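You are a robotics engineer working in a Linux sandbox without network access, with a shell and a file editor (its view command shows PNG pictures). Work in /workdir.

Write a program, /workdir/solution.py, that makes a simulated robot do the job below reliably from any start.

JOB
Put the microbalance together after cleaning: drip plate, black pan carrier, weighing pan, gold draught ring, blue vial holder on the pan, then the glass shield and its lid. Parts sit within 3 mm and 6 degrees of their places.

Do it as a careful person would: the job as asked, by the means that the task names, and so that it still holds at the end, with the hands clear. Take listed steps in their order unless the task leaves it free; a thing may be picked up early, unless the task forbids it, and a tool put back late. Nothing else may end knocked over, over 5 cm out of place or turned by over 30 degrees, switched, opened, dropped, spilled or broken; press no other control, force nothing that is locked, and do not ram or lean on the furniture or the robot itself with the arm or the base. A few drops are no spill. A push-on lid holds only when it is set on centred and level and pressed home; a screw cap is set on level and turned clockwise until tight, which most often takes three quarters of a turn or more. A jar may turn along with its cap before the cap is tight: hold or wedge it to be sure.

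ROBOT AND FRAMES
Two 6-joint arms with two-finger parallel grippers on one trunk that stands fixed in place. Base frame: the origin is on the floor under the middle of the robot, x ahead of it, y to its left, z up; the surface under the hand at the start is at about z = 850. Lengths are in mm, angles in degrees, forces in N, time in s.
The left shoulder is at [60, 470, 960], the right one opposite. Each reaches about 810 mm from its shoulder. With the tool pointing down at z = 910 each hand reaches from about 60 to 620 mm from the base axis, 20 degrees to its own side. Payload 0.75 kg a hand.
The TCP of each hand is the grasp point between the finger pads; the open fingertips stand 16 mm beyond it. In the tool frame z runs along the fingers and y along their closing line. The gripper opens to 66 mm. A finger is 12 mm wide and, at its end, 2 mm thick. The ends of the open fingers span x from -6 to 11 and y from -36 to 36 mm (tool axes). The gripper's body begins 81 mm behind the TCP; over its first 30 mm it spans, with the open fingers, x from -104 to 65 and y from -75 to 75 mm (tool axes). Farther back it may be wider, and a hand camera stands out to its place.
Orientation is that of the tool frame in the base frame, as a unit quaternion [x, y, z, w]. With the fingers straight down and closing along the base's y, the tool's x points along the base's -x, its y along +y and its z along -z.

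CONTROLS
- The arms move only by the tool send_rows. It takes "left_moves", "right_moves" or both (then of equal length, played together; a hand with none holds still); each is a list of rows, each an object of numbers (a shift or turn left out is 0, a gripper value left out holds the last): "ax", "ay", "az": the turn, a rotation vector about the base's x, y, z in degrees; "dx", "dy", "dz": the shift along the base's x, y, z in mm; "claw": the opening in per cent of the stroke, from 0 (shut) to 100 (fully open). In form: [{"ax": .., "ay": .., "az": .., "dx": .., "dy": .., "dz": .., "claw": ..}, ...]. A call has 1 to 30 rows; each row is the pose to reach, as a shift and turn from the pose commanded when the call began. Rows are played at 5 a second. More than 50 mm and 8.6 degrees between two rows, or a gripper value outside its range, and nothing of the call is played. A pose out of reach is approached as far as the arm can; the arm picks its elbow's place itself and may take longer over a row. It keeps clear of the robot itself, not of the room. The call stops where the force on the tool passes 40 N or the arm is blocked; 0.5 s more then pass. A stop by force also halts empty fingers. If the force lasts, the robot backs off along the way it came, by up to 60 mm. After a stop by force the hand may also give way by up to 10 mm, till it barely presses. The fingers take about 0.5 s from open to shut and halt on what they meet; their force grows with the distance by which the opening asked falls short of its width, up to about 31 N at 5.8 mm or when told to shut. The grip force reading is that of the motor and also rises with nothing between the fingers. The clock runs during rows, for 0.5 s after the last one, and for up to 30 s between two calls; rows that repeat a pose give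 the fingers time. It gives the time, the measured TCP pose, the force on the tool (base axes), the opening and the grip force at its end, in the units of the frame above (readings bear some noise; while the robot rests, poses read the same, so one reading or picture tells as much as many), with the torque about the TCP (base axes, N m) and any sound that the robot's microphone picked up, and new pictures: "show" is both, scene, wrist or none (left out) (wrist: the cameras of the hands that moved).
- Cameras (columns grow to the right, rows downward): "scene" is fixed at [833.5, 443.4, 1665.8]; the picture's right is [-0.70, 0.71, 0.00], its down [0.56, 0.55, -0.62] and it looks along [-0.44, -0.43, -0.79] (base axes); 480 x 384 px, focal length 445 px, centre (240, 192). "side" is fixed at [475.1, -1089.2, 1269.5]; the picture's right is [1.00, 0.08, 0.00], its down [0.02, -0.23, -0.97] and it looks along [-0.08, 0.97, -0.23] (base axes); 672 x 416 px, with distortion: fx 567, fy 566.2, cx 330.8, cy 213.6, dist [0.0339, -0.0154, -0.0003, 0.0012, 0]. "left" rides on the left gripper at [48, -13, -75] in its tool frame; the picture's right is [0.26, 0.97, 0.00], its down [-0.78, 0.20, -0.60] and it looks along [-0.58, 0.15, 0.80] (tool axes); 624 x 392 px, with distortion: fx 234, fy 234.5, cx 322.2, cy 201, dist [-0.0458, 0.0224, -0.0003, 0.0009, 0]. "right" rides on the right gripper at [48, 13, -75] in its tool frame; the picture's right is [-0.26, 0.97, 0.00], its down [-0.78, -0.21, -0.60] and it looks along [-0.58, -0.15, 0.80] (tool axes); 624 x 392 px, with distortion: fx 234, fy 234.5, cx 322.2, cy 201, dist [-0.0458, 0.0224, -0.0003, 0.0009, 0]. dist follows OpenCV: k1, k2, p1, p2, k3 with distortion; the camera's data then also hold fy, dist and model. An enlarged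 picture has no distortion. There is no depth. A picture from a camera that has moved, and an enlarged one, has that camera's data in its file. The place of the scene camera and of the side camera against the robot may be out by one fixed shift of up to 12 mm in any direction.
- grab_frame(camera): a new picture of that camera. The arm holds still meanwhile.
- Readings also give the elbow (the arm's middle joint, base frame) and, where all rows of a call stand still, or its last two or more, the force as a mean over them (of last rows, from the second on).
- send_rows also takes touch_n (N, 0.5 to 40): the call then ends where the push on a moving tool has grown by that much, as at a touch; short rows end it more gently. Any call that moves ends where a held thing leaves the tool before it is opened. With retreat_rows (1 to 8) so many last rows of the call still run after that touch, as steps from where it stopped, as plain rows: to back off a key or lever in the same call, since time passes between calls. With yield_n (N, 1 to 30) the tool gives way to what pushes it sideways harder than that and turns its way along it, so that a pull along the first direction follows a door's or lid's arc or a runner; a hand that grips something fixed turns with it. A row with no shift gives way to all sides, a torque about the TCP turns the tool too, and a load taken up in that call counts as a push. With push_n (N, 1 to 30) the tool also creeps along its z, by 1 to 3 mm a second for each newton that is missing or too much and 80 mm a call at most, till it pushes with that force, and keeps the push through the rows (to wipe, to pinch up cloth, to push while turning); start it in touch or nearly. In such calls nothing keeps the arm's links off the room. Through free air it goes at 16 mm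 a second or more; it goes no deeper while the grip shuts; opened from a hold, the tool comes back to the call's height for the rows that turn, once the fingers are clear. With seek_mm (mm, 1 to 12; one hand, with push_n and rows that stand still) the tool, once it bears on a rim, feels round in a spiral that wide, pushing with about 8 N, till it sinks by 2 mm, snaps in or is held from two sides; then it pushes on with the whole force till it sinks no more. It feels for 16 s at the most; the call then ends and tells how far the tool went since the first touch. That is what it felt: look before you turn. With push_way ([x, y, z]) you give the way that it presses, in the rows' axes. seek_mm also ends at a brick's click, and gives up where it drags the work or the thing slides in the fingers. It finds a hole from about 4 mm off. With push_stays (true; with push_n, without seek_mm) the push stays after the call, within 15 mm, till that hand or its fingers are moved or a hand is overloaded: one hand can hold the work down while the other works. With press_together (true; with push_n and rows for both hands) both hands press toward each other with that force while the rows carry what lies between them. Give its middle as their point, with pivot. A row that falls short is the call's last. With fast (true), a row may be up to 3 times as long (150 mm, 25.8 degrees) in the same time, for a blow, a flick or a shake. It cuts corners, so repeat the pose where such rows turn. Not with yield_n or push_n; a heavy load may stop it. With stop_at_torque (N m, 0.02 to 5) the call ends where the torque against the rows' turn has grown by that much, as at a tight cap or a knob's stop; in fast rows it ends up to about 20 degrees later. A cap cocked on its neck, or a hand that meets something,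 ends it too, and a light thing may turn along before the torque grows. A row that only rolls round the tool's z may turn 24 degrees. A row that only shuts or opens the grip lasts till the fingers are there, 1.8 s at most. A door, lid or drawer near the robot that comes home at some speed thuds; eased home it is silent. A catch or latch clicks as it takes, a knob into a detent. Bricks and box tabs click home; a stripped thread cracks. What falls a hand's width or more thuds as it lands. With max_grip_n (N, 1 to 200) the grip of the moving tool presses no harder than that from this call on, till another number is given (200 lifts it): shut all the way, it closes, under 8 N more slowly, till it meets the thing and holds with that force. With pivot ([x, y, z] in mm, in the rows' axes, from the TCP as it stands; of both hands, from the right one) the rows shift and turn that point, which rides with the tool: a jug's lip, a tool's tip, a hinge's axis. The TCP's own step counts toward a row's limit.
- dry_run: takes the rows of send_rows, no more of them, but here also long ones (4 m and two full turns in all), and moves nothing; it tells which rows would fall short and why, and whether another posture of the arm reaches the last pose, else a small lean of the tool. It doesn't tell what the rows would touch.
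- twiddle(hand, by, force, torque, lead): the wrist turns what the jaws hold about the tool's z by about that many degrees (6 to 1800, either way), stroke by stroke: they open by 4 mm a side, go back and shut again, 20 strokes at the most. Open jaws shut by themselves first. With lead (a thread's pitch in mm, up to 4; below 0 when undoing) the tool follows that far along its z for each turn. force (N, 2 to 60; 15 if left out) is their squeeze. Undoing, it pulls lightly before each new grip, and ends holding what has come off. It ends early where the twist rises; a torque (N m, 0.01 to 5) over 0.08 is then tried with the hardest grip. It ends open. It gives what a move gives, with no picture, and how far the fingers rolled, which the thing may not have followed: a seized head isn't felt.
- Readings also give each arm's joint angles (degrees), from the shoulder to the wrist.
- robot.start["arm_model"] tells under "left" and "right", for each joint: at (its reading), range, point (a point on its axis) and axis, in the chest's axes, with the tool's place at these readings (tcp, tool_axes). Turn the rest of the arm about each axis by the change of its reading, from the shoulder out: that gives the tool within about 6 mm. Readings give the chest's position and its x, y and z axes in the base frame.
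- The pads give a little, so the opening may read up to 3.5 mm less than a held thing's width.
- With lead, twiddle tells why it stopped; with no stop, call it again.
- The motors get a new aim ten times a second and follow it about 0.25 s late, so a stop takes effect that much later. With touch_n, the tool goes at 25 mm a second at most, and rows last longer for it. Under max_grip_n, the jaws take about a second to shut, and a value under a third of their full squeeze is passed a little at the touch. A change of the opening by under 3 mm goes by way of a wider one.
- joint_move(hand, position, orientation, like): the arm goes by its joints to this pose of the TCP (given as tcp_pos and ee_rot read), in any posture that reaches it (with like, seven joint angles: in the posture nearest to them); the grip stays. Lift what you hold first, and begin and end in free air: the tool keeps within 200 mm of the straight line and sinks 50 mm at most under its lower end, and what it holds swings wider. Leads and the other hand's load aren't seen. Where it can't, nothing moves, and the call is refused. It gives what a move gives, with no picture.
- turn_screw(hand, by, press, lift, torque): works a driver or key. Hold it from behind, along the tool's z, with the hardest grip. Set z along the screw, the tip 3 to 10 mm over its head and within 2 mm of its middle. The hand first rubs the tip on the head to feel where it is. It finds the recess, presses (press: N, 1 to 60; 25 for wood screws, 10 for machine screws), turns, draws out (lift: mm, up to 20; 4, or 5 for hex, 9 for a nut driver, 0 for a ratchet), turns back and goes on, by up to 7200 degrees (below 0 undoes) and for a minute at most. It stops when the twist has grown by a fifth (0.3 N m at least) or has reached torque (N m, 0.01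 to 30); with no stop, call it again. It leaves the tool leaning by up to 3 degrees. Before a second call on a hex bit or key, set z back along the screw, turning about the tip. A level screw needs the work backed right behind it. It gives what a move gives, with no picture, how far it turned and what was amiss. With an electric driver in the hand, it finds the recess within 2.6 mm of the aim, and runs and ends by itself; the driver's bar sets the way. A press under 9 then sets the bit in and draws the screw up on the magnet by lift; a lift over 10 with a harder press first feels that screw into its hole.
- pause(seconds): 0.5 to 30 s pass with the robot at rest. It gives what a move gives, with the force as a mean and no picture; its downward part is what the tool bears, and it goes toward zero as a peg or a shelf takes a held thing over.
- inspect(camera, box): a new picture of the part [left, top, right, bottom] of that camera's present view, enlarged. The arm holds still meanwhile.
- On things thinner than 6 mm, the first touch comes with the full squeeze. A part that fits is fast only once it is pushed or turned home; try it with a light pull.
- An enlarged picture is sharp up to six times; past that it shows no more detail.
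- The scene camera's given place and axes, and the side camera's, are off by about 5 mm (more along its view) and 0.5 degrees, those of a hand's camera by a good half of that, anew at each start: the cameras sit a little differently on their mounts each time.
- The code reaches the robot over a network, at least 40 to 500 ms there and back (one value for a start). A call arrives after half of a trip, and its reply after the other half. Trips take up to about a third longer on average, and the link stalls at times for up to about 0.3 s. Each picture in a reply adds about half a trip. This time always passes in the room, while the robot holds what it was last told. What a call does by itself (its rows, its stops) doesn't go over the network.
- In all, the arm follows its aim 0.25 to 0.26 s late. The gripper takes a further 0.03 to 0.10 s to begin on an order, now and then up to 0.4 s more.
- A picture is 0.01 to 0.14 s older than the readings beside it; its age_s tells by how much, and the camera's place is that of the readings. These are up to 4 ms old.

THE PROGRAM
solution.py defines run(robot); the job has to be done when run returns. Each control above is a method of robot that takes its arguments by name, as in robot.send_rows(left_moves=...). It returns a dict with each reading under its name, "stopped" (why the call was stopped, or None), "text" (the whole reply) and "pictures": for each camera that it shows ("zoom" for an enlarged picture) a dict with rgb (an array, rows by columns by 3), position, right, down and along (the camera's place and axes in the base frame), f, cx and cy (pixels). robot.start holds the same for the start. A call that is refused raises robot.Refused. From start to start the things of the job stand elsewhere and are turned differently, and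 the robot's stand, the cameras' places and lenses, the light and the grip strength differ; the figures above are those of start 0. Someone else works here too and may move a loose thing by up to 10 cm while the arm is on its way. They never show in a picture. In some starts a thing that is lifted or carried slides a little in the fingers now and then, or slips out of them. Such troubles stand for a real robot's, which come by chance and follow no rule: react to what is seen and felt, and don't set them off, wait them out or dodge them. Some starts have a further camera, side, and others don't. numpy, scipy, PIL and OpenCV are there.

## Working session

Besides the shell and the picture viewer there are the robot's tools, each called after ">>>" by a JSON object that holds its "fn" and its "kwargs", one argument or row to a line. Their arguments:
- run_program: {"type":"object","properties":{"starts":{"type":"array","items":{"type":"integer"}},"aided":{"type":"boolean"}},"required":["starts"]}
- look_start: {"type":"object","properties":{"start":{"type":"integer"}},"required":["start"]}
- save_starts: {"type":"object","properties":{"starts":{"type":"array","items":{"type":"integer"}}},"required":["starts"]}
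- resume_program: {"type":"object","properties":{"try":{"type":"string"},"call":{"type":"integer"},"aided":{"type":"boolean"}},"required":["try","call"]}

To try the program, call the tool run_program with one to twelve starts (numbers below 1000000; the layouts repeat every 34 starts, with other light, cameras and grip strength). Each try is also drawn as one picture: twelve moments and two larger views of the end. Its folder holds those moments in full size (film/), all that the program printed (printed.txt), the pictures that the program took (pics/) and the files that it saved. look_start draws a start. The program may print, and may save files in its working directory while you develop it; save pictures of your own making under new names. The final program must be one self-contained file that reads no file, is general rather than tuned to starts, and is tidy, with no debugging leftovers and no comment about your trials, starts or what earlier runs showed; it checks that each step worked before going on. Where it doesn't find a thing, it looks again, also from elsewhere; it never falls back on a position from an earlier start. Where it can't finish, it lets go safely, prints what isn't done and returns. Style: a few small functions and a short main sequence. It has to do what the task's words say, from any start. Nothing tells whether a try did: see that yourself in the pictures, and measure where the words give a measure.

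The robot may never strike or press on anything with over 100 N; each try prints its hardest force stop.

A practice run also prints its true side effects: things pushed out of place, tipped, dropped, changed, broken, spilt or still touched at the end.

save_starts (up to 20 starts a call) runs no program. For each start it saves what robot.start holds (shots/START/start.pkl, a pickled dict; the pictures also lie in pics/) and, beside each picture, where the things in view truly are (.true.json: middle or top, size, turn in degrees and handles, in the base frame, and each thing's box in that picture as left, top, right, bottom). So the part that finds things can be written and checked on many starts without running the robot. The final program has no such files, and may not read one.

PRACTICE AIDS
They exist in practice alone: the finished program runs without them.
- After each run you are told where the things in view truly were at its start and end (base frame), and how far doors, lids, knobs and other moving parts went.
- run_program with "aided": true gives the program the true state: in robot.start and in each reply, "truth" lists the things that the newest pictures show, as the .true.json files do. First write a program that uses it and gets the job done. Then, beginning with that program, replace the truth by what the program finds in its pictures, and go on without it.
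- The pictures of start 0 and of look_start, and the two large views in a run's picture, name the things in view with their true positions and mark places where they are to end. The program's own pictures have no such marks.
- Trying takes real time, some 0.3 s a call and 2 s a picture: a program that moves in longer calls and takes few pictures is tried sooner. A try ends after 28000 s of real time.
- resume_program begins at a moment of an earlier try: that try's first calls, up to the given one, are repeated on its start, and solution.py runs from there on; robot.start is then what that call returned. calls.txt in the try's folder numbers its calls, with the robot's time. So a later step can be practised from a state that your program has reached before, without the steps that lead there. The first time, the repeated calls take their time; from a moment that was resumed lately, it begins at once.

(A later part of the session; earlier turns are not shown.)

>>> {"fn": "run_program", "kwargs": {
  "starts": [410,411,412,413,414,415,416,417,418,419,420,421]
}}

```text
start 410: the program ran to its end; ended at 604 s after 352 calls; force stops 0; side effects: none; picture: runs/026_start410/film.png
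truly, at the start (base frame, mm): drip plate middle [502.0, -27.0, 857.0], turned -6.0 degrees; pan carrier middle [270.0, 324.0, 862.0], turned 154.0 degrees; weighing pan middle [261.0, 129.0, 857.0], turned 70.0 degrees; draught ring middle [394.0, -36.0, 873.0], turned -140.0 degrees; vial holder middle [347.0, 53.0, 870.0], turned 102.0 degrees; glass shield middle [281.0, 440.0, 900.0], turned 74.0 degrees; shield lid middle [459.0, 400.0, 866.0], turned 103.0 degrees; microbalance middle [455.0, 190.0, 893.0], turned -90.0 degrees; cell light button middle [558.0, -10.0, 1140.0], slid to -0.0 (shut 0.0, open 2.0); tube cap middle [715.0, -63.0, 967.0], turned -140.0 degrees
truly, at the end (base frame, mm): drip plate middle [483.0, 190.0, 909.0], turned 27.0 degrees; pan carrier middle [483.0, 190.0, 930.0], turned 108.0 degrees; weighing pan middle [484.0, 189.0, 944.0], turned 85.0 degrees; draught ring middle [482.0, 190.0, 928.0], turned -116.0 degrees; vial holder middle [483.0, 189.0, 965.0], turned 131.0 degrees; glass shield middle [484.0, 189.0, 952.0], turned 45.0 degrees; shield lid middle [483.0, 189.0, 1011.0], turned 89.0 degrees; microbalance middle [455.0, 190.0, 893.0], turned -90.0 degrees; vortex mixer key middle [659.0, -385.0, 876.0], slid to -0.0 (shut 0.0, open 2.0)
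truly, parts that move: cell light button slides from 0 (shut) to 2 (open) mm: -0 at the start, -0 to -0 on the way, -0 at the end; top drawer slides from 0 (shut) to 475 (open) mm: 0 at the start, 0 to 0 on the way, 0 at the end; tare key slides from 0 (shut) to 2 (open) mm: -0 at the start, -0 to -0 on the way, -0 at the end; scale power key slides from 0 (shut) to 2 (open) mm: -0 at the start, -0 to -0 on the way, -0 at the end; vortex mixer key slides from 0 (shut) to 2 (open) mm: -0 at the start, -0 to -0 on the way, -0 at the end; second drawer slides from 0 (shut) to 475 (open) mm: 0 at the start, 0 to 0 on the way, 0 at the end
the draught ring is not where it was
The balance is put together.

start 411: the program ran to its end; ended at 571 s after 330 calls; force stops 0; side effects: none; picture: runs/026_start411/film.png
truly, at the start (base frame, mm): drip plate middle [489.0, -23.0, 857.0], turned -28.0 degrees; pan carrier middle [278.0, 63.0, 862.0], turned -169.0 degrees; weighing pan middle [265.0, 176.0, 857.0], turned -81.0 degrees; draught ring middle [354.0, 5.0, 873.0], turned -178.0 degrees; vial holder middle [343.0, 81.0, 870.0], turned -152.0 degrees; glass shield middle [323.0, 385.0, 900.0], turned -112.0 degrees; shield lid middle [479.0, 421.0, 866.0], turned -5.0 degrees; microbalance middle [455.0, 190.0, 893.0], turned -90.0 degrees; cell light button middle [558.0, -10.0, 1140.0], slid to -0.0 (shut 0.0, open 2.0)
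truly, at the end (base frame, mm): drip plate middle [483.0, 190.0, 909.0], turned 3.0 degrees; pan carrier middle [483.0, 190.0, 930.0], turned -140.0 degrees; weighing pan middle [484.0, 191.0, 944.0], turned -67.0 degrees; draught ring middle [484.0, 190.0, 928.0], turned -147.0 degrees; vial holder middle [484.0, 190.0, 965.0], turned -124.0 degrees; glass shield middle [483.0, 190.0, 952.0], turned -127.0 degrees; shield lid middle [484.0, 189.0, 1011.0], turned -38.0 degrees; microbalance middle [455.0, 190.0, 893.0], turned -90.0 degrees; vortex mixer key middle [659.0, -385.0, 876.0], slid to -0.0 (shut 0.0, open 2.0)
truly, parts that move: cell light button slides from 0 (shut) to 2 (open) mm: -0 at the start, -0 to -0 on the way, -0 at the end; vortex mixer key slides from 0 (shut) to 2 (open) mm: -0 at the start, -0 to -0 on the way, -0 at the end; tare key slides from 0 (shut) to 2 (open) mm: -0 at the start, -0 to -0 on the way, -0 at the end; top drawer slides from 0 (shut) to 475 (open) mm: 0 at the start, 0 to 0 on the way, 0 at the end; scale power key slides from 0 (shut) to 2 (open) mm: -0 at the start, -0 to -0 on the way, -0 at the end
The balance is put together.

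start 412: the program ran to its end; ended at 608 s after 357 calls; force stops 0; side effects: none; picture: runs/026_start412/film.png
truly, at the start (base frame, mm): drip plate middle [554.0, -104.0, 857.0], turned -87.0 degrees; pan carrier middle [367.0, 40.0, 862.0], turned 137.0 degrees; weighing pan middle [287.0, 195.0, 857.0], turned -133.0 degrees; draught ring middle [367.0, -78.0, 873.0], turned -16.0 degrees; vial holder middle [329.0, -157.0, 870.0], turned 149.0 degrees; glass shield middle [395.0, 200.0, 900.0], turned -175.0 degrees; shield lid middle [540.0, 304.0, 866.0], turned -152.0 degrees; microbalance middle [505.0, 40.0, 893.0], turned -90.0 degrees; cell light button middle [608.0, -160.0, 1140.0], slid to -0.0 (shut 0.0, open 2.0)
truly, at the end (base frame, mm): drip plate middle [534.0, 40.0, 909.0], turned -43.0 degrees; pan carrier middle [533.0, 40.0, 930.0], turned 122.0 degrees; weighing pan middle [534.0, 40.0, 944.0], turned -163.0 degrees; draught ring middle [534.0, 40.0, 928.0], turned -1.0 degrees; vial holder middle [533.0, 40.0, 965.0], turned 162.0 degrees; glass shield middle [534.0, 40.0, 952.0], turned 165.0 degrees; shield lid middle [534.0, 40.0, 1011.0], turned 147.0 degrees; top drawer middle [469.0, -425.0, 736.0], slid to 0.0 (shut 0.0, open 475.0); cell light button middle [608.0, -160.0, 1140.0], slid to -0.0 (shut 0.0, open 2.0)
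truly, parts that move: cell light button slides from 0 (shut) to 2 (open) mm: -0 at the start, -0 to -0 on the way, -0 at the end; top drawer slides from 0 (shut) to 475 (open) mm: 0 at the start, 0 to 0 on the way, 0 at the end; tare key slides from 0 (shut) to 2 (open) mm: -0 at the start, -0 to -0 on the way, -0 at the end; scale power key slides from 0 (shut) to 2 (open) mm: -0 at the start, -0 to -0 on the way, -0 at the end; second drawer slides from 0 (shut) to 475 (open) mm: 0 at the start, 0 to 0 on the way, 0 at the end
The balance is put together.

start 413: the program ran to its end; ended at 568 s after 369 calls; force stops 0; side effects: none; picture: runs/026_start413/film.png
truly, at the start (base frame, mm): drip plate middle [496.0, -26.0, 857.0], turned -73.0 degrees; pan carrier middle [292.0, 163.0, 862.0], turned 46.0 degrees; weighing pan middle [266.0, 82.0, 857.0], turned 107.0 degrees; draught ring middle [375.0, 4.0, 873.0], turned 94.0 degrees; vial holder middle [300.0, -30.0, 870.0], turned 79.0 degrees; glass shield middle [280.0, 296.0, 900.0], turned -165.0 degrees; shield lid middle [484.0, 402.0, 866.0], turned -39.0 degrees; cell light button middle [558.0, -60.0, 1140.0], slid to -0.0 (shut 0.0, open 2.0); microbalance middle [455.0, 140.0, 893.0], turned -90.0 degrees
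truly, at the end (base frame, mm): drip plate middle [483.0, 140.0, 909.0], turned -42.0 degrees; pan carrier middle [483.0, 140.0, 930.0], turned 71.0 degrees; weighing pan middle [483.0, 140.0, 944.0], turned 124.0 degrees; draught ring middle [483.0, 140.0, 928.0], turned 109.0 degrees; vial holder middle [484.0, 140.0, 965.0], turned 95.0 degrees; glass shield middle [483.0, 139.0, 952.0], turned -165.0 degrees; shield lid middle [483.0, 140.0, 1011.0], turned -67.0 degrees; vortex mixer key middle [659.0, -435.0, 876.0], slid to -0.0 (shut 0.0, open 2.0); microbalance middle [455.0, 140.0, 893.0], turned -90.0 degrees
truly, parts that move: cell light button slides from 0 (shut) to 2 (open) mm: -0 at the start, -0 to -0 on the way, -0 at the end; top drawer slides from 0 (shut) to 475 (open) mm: 0 at the start, 0 to 0 on the way, 0 at the end; tare key slides from 0 (shut) to 2 (open) mm: -0 at the start, -0 to -0 on the way, -0 at the end; vortex mixer key slides from 0 (shut) to 2 (open) mm: -0 at the start, -0 to -0 on the way, -0 at the end; scale power key slides from 0 (shut) to 2 (open) mm: -0 at the start, -0 to -0 on the way, -0 at the end; second drawer slides from 0 (shut) to 475 (open) mm: 0 at the start, 0 to 0 on the way, 0 at the end
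the pan carrier is not where it was
The balance is put together.

start 414: the program ran to its end; ended at 728 s after 409 calls; force stops 0; side effects: none; picture: runs/026_start414/film.png
truly, at the start (base frame, mm): drip plate middle [545.0, -98.0, 857.0], turned 94.0 degrees; pan carrier middle [356.0, 115.0, 862.0], turned 71.0 degrees; weighing pan middle [328.0, 27.0, 857.0], turned 126.0 degrees; draught ring middle [436.0, -33.0, 873.0], turned -160.0 degrees; vial holder middle [405.0, -125.0, 870.0], turned 95.0 degrees; glass shield middle [363.0, 294.0, 900.0], turned -2.0 degrees; shield lid middle [503.0, 303.0, 866.0], turned -124.0 degrees; microbalance middle [505.0, 90.0, 893.0], turned -90.0 degrees; cell light button middle [608.0, -110.0, 1140.0], slid to -0.0 (shut 0.0, open 2.0)
truly, at the end (base frame, mm): drip plate middle [534.0, 90.0, 909.0], turned 139.0 degrees; pan carrier middle [533.0, 90.0, 930.0], turned 71.0 degrees; weighing pan middle [533.0, 89.0, 944.0], turned 140.0 degrees; draught ring middle [533.0, 90.0, 928.0], turned -175.0 degrees; vial holder middle [533.0, 89.0, 965.0], turned 110.0 degrees; glass shield middle [533.0, 89.0, 952.0], turned -20.0 degrees; shield lid middle [533.0, 89.0, 1011.0], turned 173.0 degrees; top drawer middle [469.0, -375.0, 736.0], slid to 0.0 (shut 0.0, open 475.0)
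truly, parts that move: cell light button slides from 0 (shut) to 2 (open) mm: -0 at the start, -0 to -0 on the way, -0 at the end; top drawer slides from 0 (shut) to 475 (open) mm: 0 at the start, 0 to 0 on the way, 0 at the end; second drawer slides from 0 (shut) to 475 (open) mm: 0 at the start, 0 to 0 on the way, 0 at the end; tare key slides from 0 (shut) to 2 (open) mm: -0 at the start, -0 to -0 on the way, -0 at the end; scale power key slides from 0 (shut) to 2 (open) mm: -0 at the start, -0 to -0 on the way, -0 at the end
the shield lid is not where it was
The balance is put together.

start 415: the program ran to its end; ended at 485 s after 343 calls; force stops 0; side effects: none; picture: runs/026_start415/film.png
truly, at the start (base frame, mm): drip plate middle [551.0, -111.0, 857.0], turned -158.0 degrees; pan carrier middle [370.0, 138.0, 862.0], turned -43.0 degrees; weighing pan middle [380.0, -187.0, 857.0], turned 86.0 degrees; draught ring middle [398.0, -97.0, 873.0], turned -85.0 degrees; vial holder middle [339.0, -7.0, 870.0], turned -1.0 degrees; glass shield middle [409.0, 249.0, 900.0], turned 81.0 degrees; shield lid middle [554.0, 226.0, 866.0], turned 149.0 degrees; cell light button middle [608.0, -160.0, 1140.0], slid to -0.0 (shut 0.0, open 2.0); microbalance middle [505.0, 40.0, 893.0], turned -90.0 degrees
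truly, at the end (base frame, mm): drip plate middle [533.0, 41.0, 909.0], turned -112.0 degrees; pan carrier middle [533.0, 40.0, 930.0], turned -72.0 degrees; weighing pan middle [533.0, 41.0, 944.0], turned 55.0 degrees; draught ring middle [534.0, 40.0, 928.0], turned -70.0 degrees; vial holder middle [533.0, 40.0, 965.0], turned 25.0 degrees; glass shield middle [533.0, 40.0, 952.0], turned 57.0 degrees; shield lid middle [534.0, 40.0, 1011.0], turned 103.0 degrees; top drawer middle [469.0, -425.0, 736.0], slid to 0.0 (shut 0.0, open 475.0)
truly, parts that move: cell light button slides from 0 (shut) to 2 (open) mm: -0 at the start, -0 to -0 on the way, -0 at the end; top drawer slides from 0 (shut) to 475 (open) mm: 0 at the start, 0 to 0 on the way, 0 at the end; tare key slides from 0 (shut) to 2 (open) mm: -0 at the start, -0 to -0 on the way, -0 at the end; scale power key slides from 0 (shut) to 2 (open) mm: -0 at the start, -0 to -0 on the way, -0 at the end; second drawer slides from 0 (shut) to 475 (open) mm: 0 at the start, 0 to 0 on the way, 0 at the end
The balance is put together.

start 416: the program ran to its end; ended at 550 s after 330 calls; force stops 0; side effects: none; picture: runs/026_start416/film.png
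truly, at the start (base frame, mm): drip plate middle [492.0, -63.0, 857.0], turned -176.0 degrees; pan carrier middle [324.0, 213.0, 862.0], turned 22.0 degrees; weighing pan middle [275.0, 44.0, 857.0], turned -42.0 degrees; draught ring middle [397.0, 61.0, 873.0], turned -69.0 degrees; vial holder middle [547.0, 74.0, 870.0], turned 140.0 degrees; glass shield middle [330.0, 407.0, 900.0], turned -18.0 degrees; shield lid middle [475.0, 349.0, 866.0], turned 156.0 degrees; microbalance middle [455.0, 190.0, 893.0], turned -90.0 degrees; top drawer middle [419.0, -275.0, 736.0], slid to 0.0 (shut 0.0, open 475.0); tube cap middle [715.0, -63.0, 967.0], turned -140.0 degrees; tube cap middle [715.0, -125.0, 967.0], turned -118.0 degrees
truly, at the end (base frame, mm): drip plate middle [483.0, 190.0, 909.0], turned -128.0 degrees; pan carrier middle [483.0, 190.0, 930.0], turned 38.0 degrees; weighing pan middle [483.0, 189.0, 944.0], turned -11.0 degrees; draught ring middle [482.0, 190.0, 928.0], turned -39.0 degrees; vial holder middle [483.0, 189.0, 965.0], turned 92.0 degrees; glass shield middle [483.0, 190.0, 952.0], turned -48.0 degrees; shield lid middle [483.0, 189.0, 1011.0], turned 144.0 degrees; microbalance middle [455.0, 190.0, 893.0], turned -90.0 degrees; vortex mixer key middle [659.0, -385.0, 876.0], slid to -0.0 (shut 0.0, open 2.0)
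truly, parts that move: top drawer slides from 0 (shut) to 475 (open) mm: 0 at the start, 0 to 0 on the way, 0 at the end; tare key slides from 0 (shut) to 2 (open) mm: -0 at the start, -0 to -0 on the way, -0 at the end; scale power key slides from 0 (shut) to 2 (open) mm: -0 at the start, -0 to -0 on the way, -0 at the end; vortex mixer key slides from 0 (shut) to 2 (open) mm: -0 at the start, -0 to -0 on the way, -0 at the end; second drawer slides from 0 (shut) to 475 (open) mm: 0 at the start, 0 to 0 on the way, 0 at the end
The balance is put together.

start 417: the program ran to its end; ended at 553 s after 356 calls; force stops 0; side effects: none; picture: runs/026_start417/film.png
truly, at the start (base frame, mm): drip plate middle [501.0, -177.0, 857.0], turned -85.0 degrees; pan carrier middle [274.0, 28.0, 862.0], turned 80.0 degrees; weighing pan middle [463.0, -283.0, 857.0], turned 175.0 degrees; draught ring middle [263.0, -235.0, 873.0], turned 156.0 degrees; vial holder middle [328.0, -124.0, 870.0], turned 48.0 degrees; glass shield middle [303.0, 129.0, 900.0], turned 85.0 degrees; shield lid middle [454.0, 181.0, 866.0], turned -28.0 degrees; cell light button middle [558.0, -210.0, 1140.0], slid to -0.0 (shut 0.0, open 2.0); microbalance middle [455.0, -10.0, 893.0], turned -90.0 degrees; tube cap middle [715.0, -263.0, 967.0], turned -140.0 degrees; tube cap middle [715.0, -325.0, 967.0], turned -118.0 degrees; empty tube middle [715.0, -263.0, 912.0], turned -140.0 degrees
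truly, at the end (base frame, mm): drip plate middle [483.0, -10.0, 909.0], turned -52.0 degrees; pan carrier middle [483.0, -10.0, 930.0], turned 51.0 degrees; weighing pan middle [483.0, -11.0, 944.0], turned 161.0 degrees; draught ring middle [483.0, -10.0, 928.0], turned -173.0 degrees; vial holder middle [484.0, -11.0, 965.0], turned 64.0 degrees; glass shield middle [484.0, -10.0, 952.0], turned 73.0 degrees; shield lid middle [483.0, -10.0, 1011.0], turned -72.0 degrees; top drawer middle [419.0, -475.0, 736.0], slid to 0.0 (shut 0.0, open 475.0); cell light button middle [558.0, -210.0, 1140.0], slid to -0.0 (shut 0.0, open 2.0); vortex mixer key middle [659.0, -585.0, 876.0], slid to -0.0 (shut 0.0, open 2.0)
truly, parts that move: cell light button slides from 0 (shut) to 2 (open) mm: -0 at the start, -0 to -0 on the way, -0 at the end; top drawer slides from 0 (shut) to 475 (open) mm: 0 at the start, 0 to 0 on the way, 0 at the end; tare key slides from 0 (shut) to 2 (open) mm: -0 at the start, -0 to -0 on the way, -0 at the end; scale power key slides from 0 (shut) to 2 (open) mm: -0 at the start, -0 to -0 on the way, -0 at the end; vortex mixer key slides from 0 (shut) to 2 (open) mm: -0 at the start, -0 to -0 on the way, -0 at the end
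The balance is put together.

start 418: the program ran to its end; ended at 680 s after 369 calls; force stops 0; side effects: none; picture: runs/026_start418/film.png
truly, at the start (base frame, mm): drip plate middle [557.0, -224.0, 857.0], turned -174.0 degrees; pan carrier middle [500.0, -115.0, 862.0], turned -170.0 degrees; weighing pan middle [335.0, -15.0, 857.0], turned 57.0 degrees; draught ring middle [422.0, -201.0, 873.0], turned 140.0 degrees; vial holder middle [393.0, -119.0, 870.0], turned 12.0 degrees; glass shield middle [371.0, 244.0, 900.0], turned 72.0 degrees; shield lid middle [542.0, 138.0, 866.0], turned 174.0 degrees; microbalance middle [505.0, -10.0, 893.0], turned -90.0 degrees
truly, at the end (base frame, mm): drip plate middle [533.0, -11.0, 909.0], turned -140.0 degrees; pan carrier middle [533.0, -10.0, 930.0], turned 124.0 degrees; weighing pan middle [533.0, -10.0, 944.0], turned 72.0 degrees; draught ring middle [534.0, -11.0, 928.0], turned -175.0 degrees; vial holder middle [533.0, -11.0, 965.0], turned -23.0 degrees; glass shield middle [533.0, -11.0, 952.0], turned 35.0 degrees; shield lid middle [533.0, -10.0, 1011.0], turned -171.0 degrees
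truly, parts that move: cell light button slides from 0 (shut) to 2 (open) mm: -0 at the start, -0 to -0 on the way, -0 at the end; top drawer slides from 0 (shut) to 475 (open) mm: 0 at the start, 0 to 0 on the way, 0 at the end; tare key slides from 0 (shut) to 2 (open) mm: -0 at the start, -0 to -0 on the way, -0 at the end; vortex mixer key slides from 0 (shut) to 2 (open) mm: -0 at the start, -0 to -0 on the way, -0 at the end; vortex cup slides from 0 (shut) to 3 (open) mm: -0 at the start, -0 to -0 on the way, -0 at the end; scale power key slides from 0 (shut) to 2 (open) mm: -0 at the start, -0 to -0 on the way, -0 at the end; second drawer slides from 0 (shut) to 475 (open) mm: 0 at the start, 0 to 0 on the way, 0 at the end
the vial holder is not where it was
The balance is put together.

start 419: the program ran to its end; ended at 686 s after 366 calls; force stops 0; side effects: none; picture: runs/026_start419/film.png
truly, at the start (base frame, mm): drip plate middle [508.0, -100.0, 857.0], turned -177.0 degrees; pan carrier middle [307.0, 21.0, 862.0], turned -44.0 degrees; weighing pan middle [309.0, -151.0, 857.0], turned 177.0 degrees; draught ring middle [419.0, -208.0, 873.0], turned 164.0 degrees; vial holder middle [408.0, -78.0, 870.0], turned 113.0 degrees; glass shield middle [325.0, 212.0, 900.0], turned 144.0 degrees; shield lid middle [524.0, 208.0, 866.0], turned 39.0 degrees; microbalance middle [505.0, 40.0, 893.0], turned -90.0 degrees; cell light button middle [608.0, -160.0, 1140.0], slid to -0.0 (shut 0.0, open 2.0)
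truly, at the end (base frame, mm): drip plate middle [533.0, 40.0, 909.0], turned 155.0 degrees; pan carrier middle [533.0, 40.0, 930.0], turned 0.0 degrees; weighing pan middle [533.0, 40.0, 944.0], turned -167.0 degrees; draught ring middle [533.0, 40.0, 928.0], turned -152.0 degrees; vial holder middle [533.0, 40.0, 965.0], turned 128.0 degrees; glass shield middle [534.0, 39.0, 952.0], turned 124.0 degrees; shield lid middle [534.0, 39.0, 1011.0], turned 54.0 degrees
truly, parts that move: cell light button slides from 0 (shut) to 2 (open) mm: -0 at the start, -0 to -0 on the way, -0 at the end; tare key slides from 0 (shut) to 2 (open) mm: -0 at the start, -0 to -0 on the way, -0 at the end; scale power key slides from 0 (shut) to 2 (open) mm: -0 at the start, -0 to -0 on the way, -0 at the end; top drawer slides from 0 (shut) to 475 (open) mm: 0 at the start, 0 to 0 on the way, 0 at the end; second drawer slides from 0 (shut) to 475 (open) mm: 0 at the start, 0 to 0 on the way, 0 at the end
The balance is put together.

start 420: the program ran to its end; ended at 567 s after 349 calls; force stops 0; side effects: none; picture: runs/026_start420/film.png
truly, at the start (base frame, mm): drip plate middle [526.0, -6.0, 857.0], turned -98.0 degrees; pan carrier middle [297.0, 174.0, 862.0], turned -164.0 degrees; weighing pan middle [417.0, 48.0, 857.0], turned 123.0 degrees; draught ring middle [366.0, -87.0, 873.0], turned -31.0 degrees; vial holder middle [242.0, 86.0, 870.0], turned -5.0 degrees; glass shield middle [333.0, 482.0, 900.0], turned -141.0 degrees; shield lid middle [479.0, 379.0, 866.0], turned -4.0 degrees; microbalance middle [455.0, 190.0, 893.0], turned -90.0 degrees; cell light button middle [558.0, -10.0, 1140.0], slid to -0.0 (shut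 0.0, open 2.0)
truly, at the end (base frame, mm): drip plate middle [483.0, 190.0, 909.0], turned -79.0 degrees; pan carrier middle [483.0, 190.0, 930.0], turned -165.0 degrees; weighing pan middle [483.0, 190.0, 944.0], turned 153.0 degrees; draught ring middle [482.0, 190.0, 928.0], turned -1.0 degrees; vial holder middle [484.0, 190.0, 965.0], turned 25.0 degrees; glass shield middle [483.0, 191.0, 952.0], turned 173.0 degrees; shield lid middle [483.0, 190.0, 1011.0], turned -18.0 degrees; microbalance middle [455.0, 190.0, 893.0], turned -90.0 degrees
truly, parts that move: cell light button slides from 0 (shut) to 2 (open) mm: -0 at the start, -0 to -0 on the way, -0 at the end; tare key slides from 0 (shut) to 2 (open) mm: -0 at the start, -0 to -0 on the way, -0 at the end; scale power key slides from 0 (shut) to 2 (open) mm: -0 at the start, -0 to -0 on the way, -0 at the end; top drawer slides from 0 (shut) to 475 (open) mm: 0 at the start, 0 to 0 on the way, 0 at the end; second drawer slides from 0 (shut) to 475 (open) mm: 0 at the start, 0 to 0 on the way, 0 at the end
the drip plate is not where it was
The balance is put together.

start 421: the program ran to its end; ended at 494 s after 339 calls; force stops 0; side effects: none; picture: runs/026_start421/film.png
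truly, at the start (base frame, mm): drip plate middle [515.0, -154.0, 857.0], turned 18.0 degrees; pan carrier middle [399.0, -177.0, 862.0], turned -92.0 degrees; weighing pan middle [258.0, -150.0, 857.0], turned 101.0 degrees; draught ring middle [408.0, -87.0, 873.0], turned -73.0 degrees; vial holder middle [263.0, 199.0, 870.0], turned -68.0 degrees; glass shield middle [273.0, 2.0, 900.0], turned 73.0 degrees; shield lid middle [437.0, 235.0, 866.0], turned -143.0 degrees; cell light button middle [558.0, -160.0, 1140.0], slid to -0.0 (shut 0.0, open 2.0); microbalance middle [455.0, 40.0, 893.0], turned -90.0 degrees
truly, at the end (base frame, mm): drip plate middle [483.0, 40.0, 909.0], turned 33.0 degrees; pan carrier middle [483.0, 40.0, 930.0], turned -45.0 degrees; weighing pan middle [483.0, 40.0, 944.0], turned 97.0 degrees; draught ring middle [484.0, 40.0, 928.0], turned -42.0 degrees; vial holder middle [483.0, 40.0, 965.0], turned -83.0 degrees; glass shield middle [483.0, 40.0, 952.0], turned 87.0 degrees; shield lid middle [484.0, 40.0, 1011.0], turned 171.0 degrees; cell light button middle [558.0, -160.0, 1140.0], slid to -0.0 (shut 0.0, open 2.0); vortex mixer key middle [659.0, -535.0, 876.0], slid to -0.0 (shut 0.0, open 2.0)
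truly, parts that move: cell light button slides from 0 (shut) to 2 (open) mm: -0 at the start, -0 to -0 on the way, -0 at the end; top drawer slides from 0 (shut) to 475 (open) mm: 0 at the start, 0 to 0 on the way, 0 at the end; tare key slides from 0 (shut) to 2 (open) mm: -0 at the start, -0 to -0 on the way, -0 at the end; scale power key slides from 0 (shut) to 2 (open) mm: -0 at the start, -0 to -0 on the way, -0 at the end; vortex cup slides from 0 (shut) to 3 (open) mm: -0 at the start, -0 to -0 on the way, -0 at the end; second drawer slides from 0 (shut) to 475 (open) mm: 0 at the start, 0 to 0 on the way, 0 at the end; vortex mixer key slides from 0 (shut) to 2 (open) mm: -0 at the start, -0 to -0 on the way, -0 at the end
The balance is put together.
```

```bash
cd /workdir && python - <<'E'
import cv2,numpy as np,glob
ims=[]
for s in range(410,422):
    fs=sorted(glob.glob(f'runs/026_start{s}/pics/*_zoom.png'))
    a=cv2.imread(fs[-3]); a=cv2.resize(a,(400,248),interpolation=cv2.INTER_AREA); cv2.putText(a,str(s),(3,16),0,.6,(0,0,255),2); ims.append(a)
top=np.vstack([np.hstack(ims[i:i+4]) for i in (0,4,8)])
cv2.imwrite('view/a.png',top)
rows=[]
for s in (410,413,414,418,420):
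    fs=sorted(glob.glob(f'runs/026_start{s}/film/*.png'))
    r=[]
    for k in {410:(0,4,5,6),413:(0,1,2,3),414:(0,8,9,10),418:(0,6,7,8),420:(0,1,2,3)}[s]:
        a=cv2.resize(cv2.imread(fs[k]),(340,272),interpolation=cv2.INTER_AREA); cv2.putText(a,f'{s} {fs[k].split("_")[-1][:-4]}',(3,16),0,.6,(0,0,255),2); r.append(a)
    rows.append(np.hstack(r))
cv2.imwrite('view/b.png',np.vstack(rows))
E
```

```text
(no output)
```

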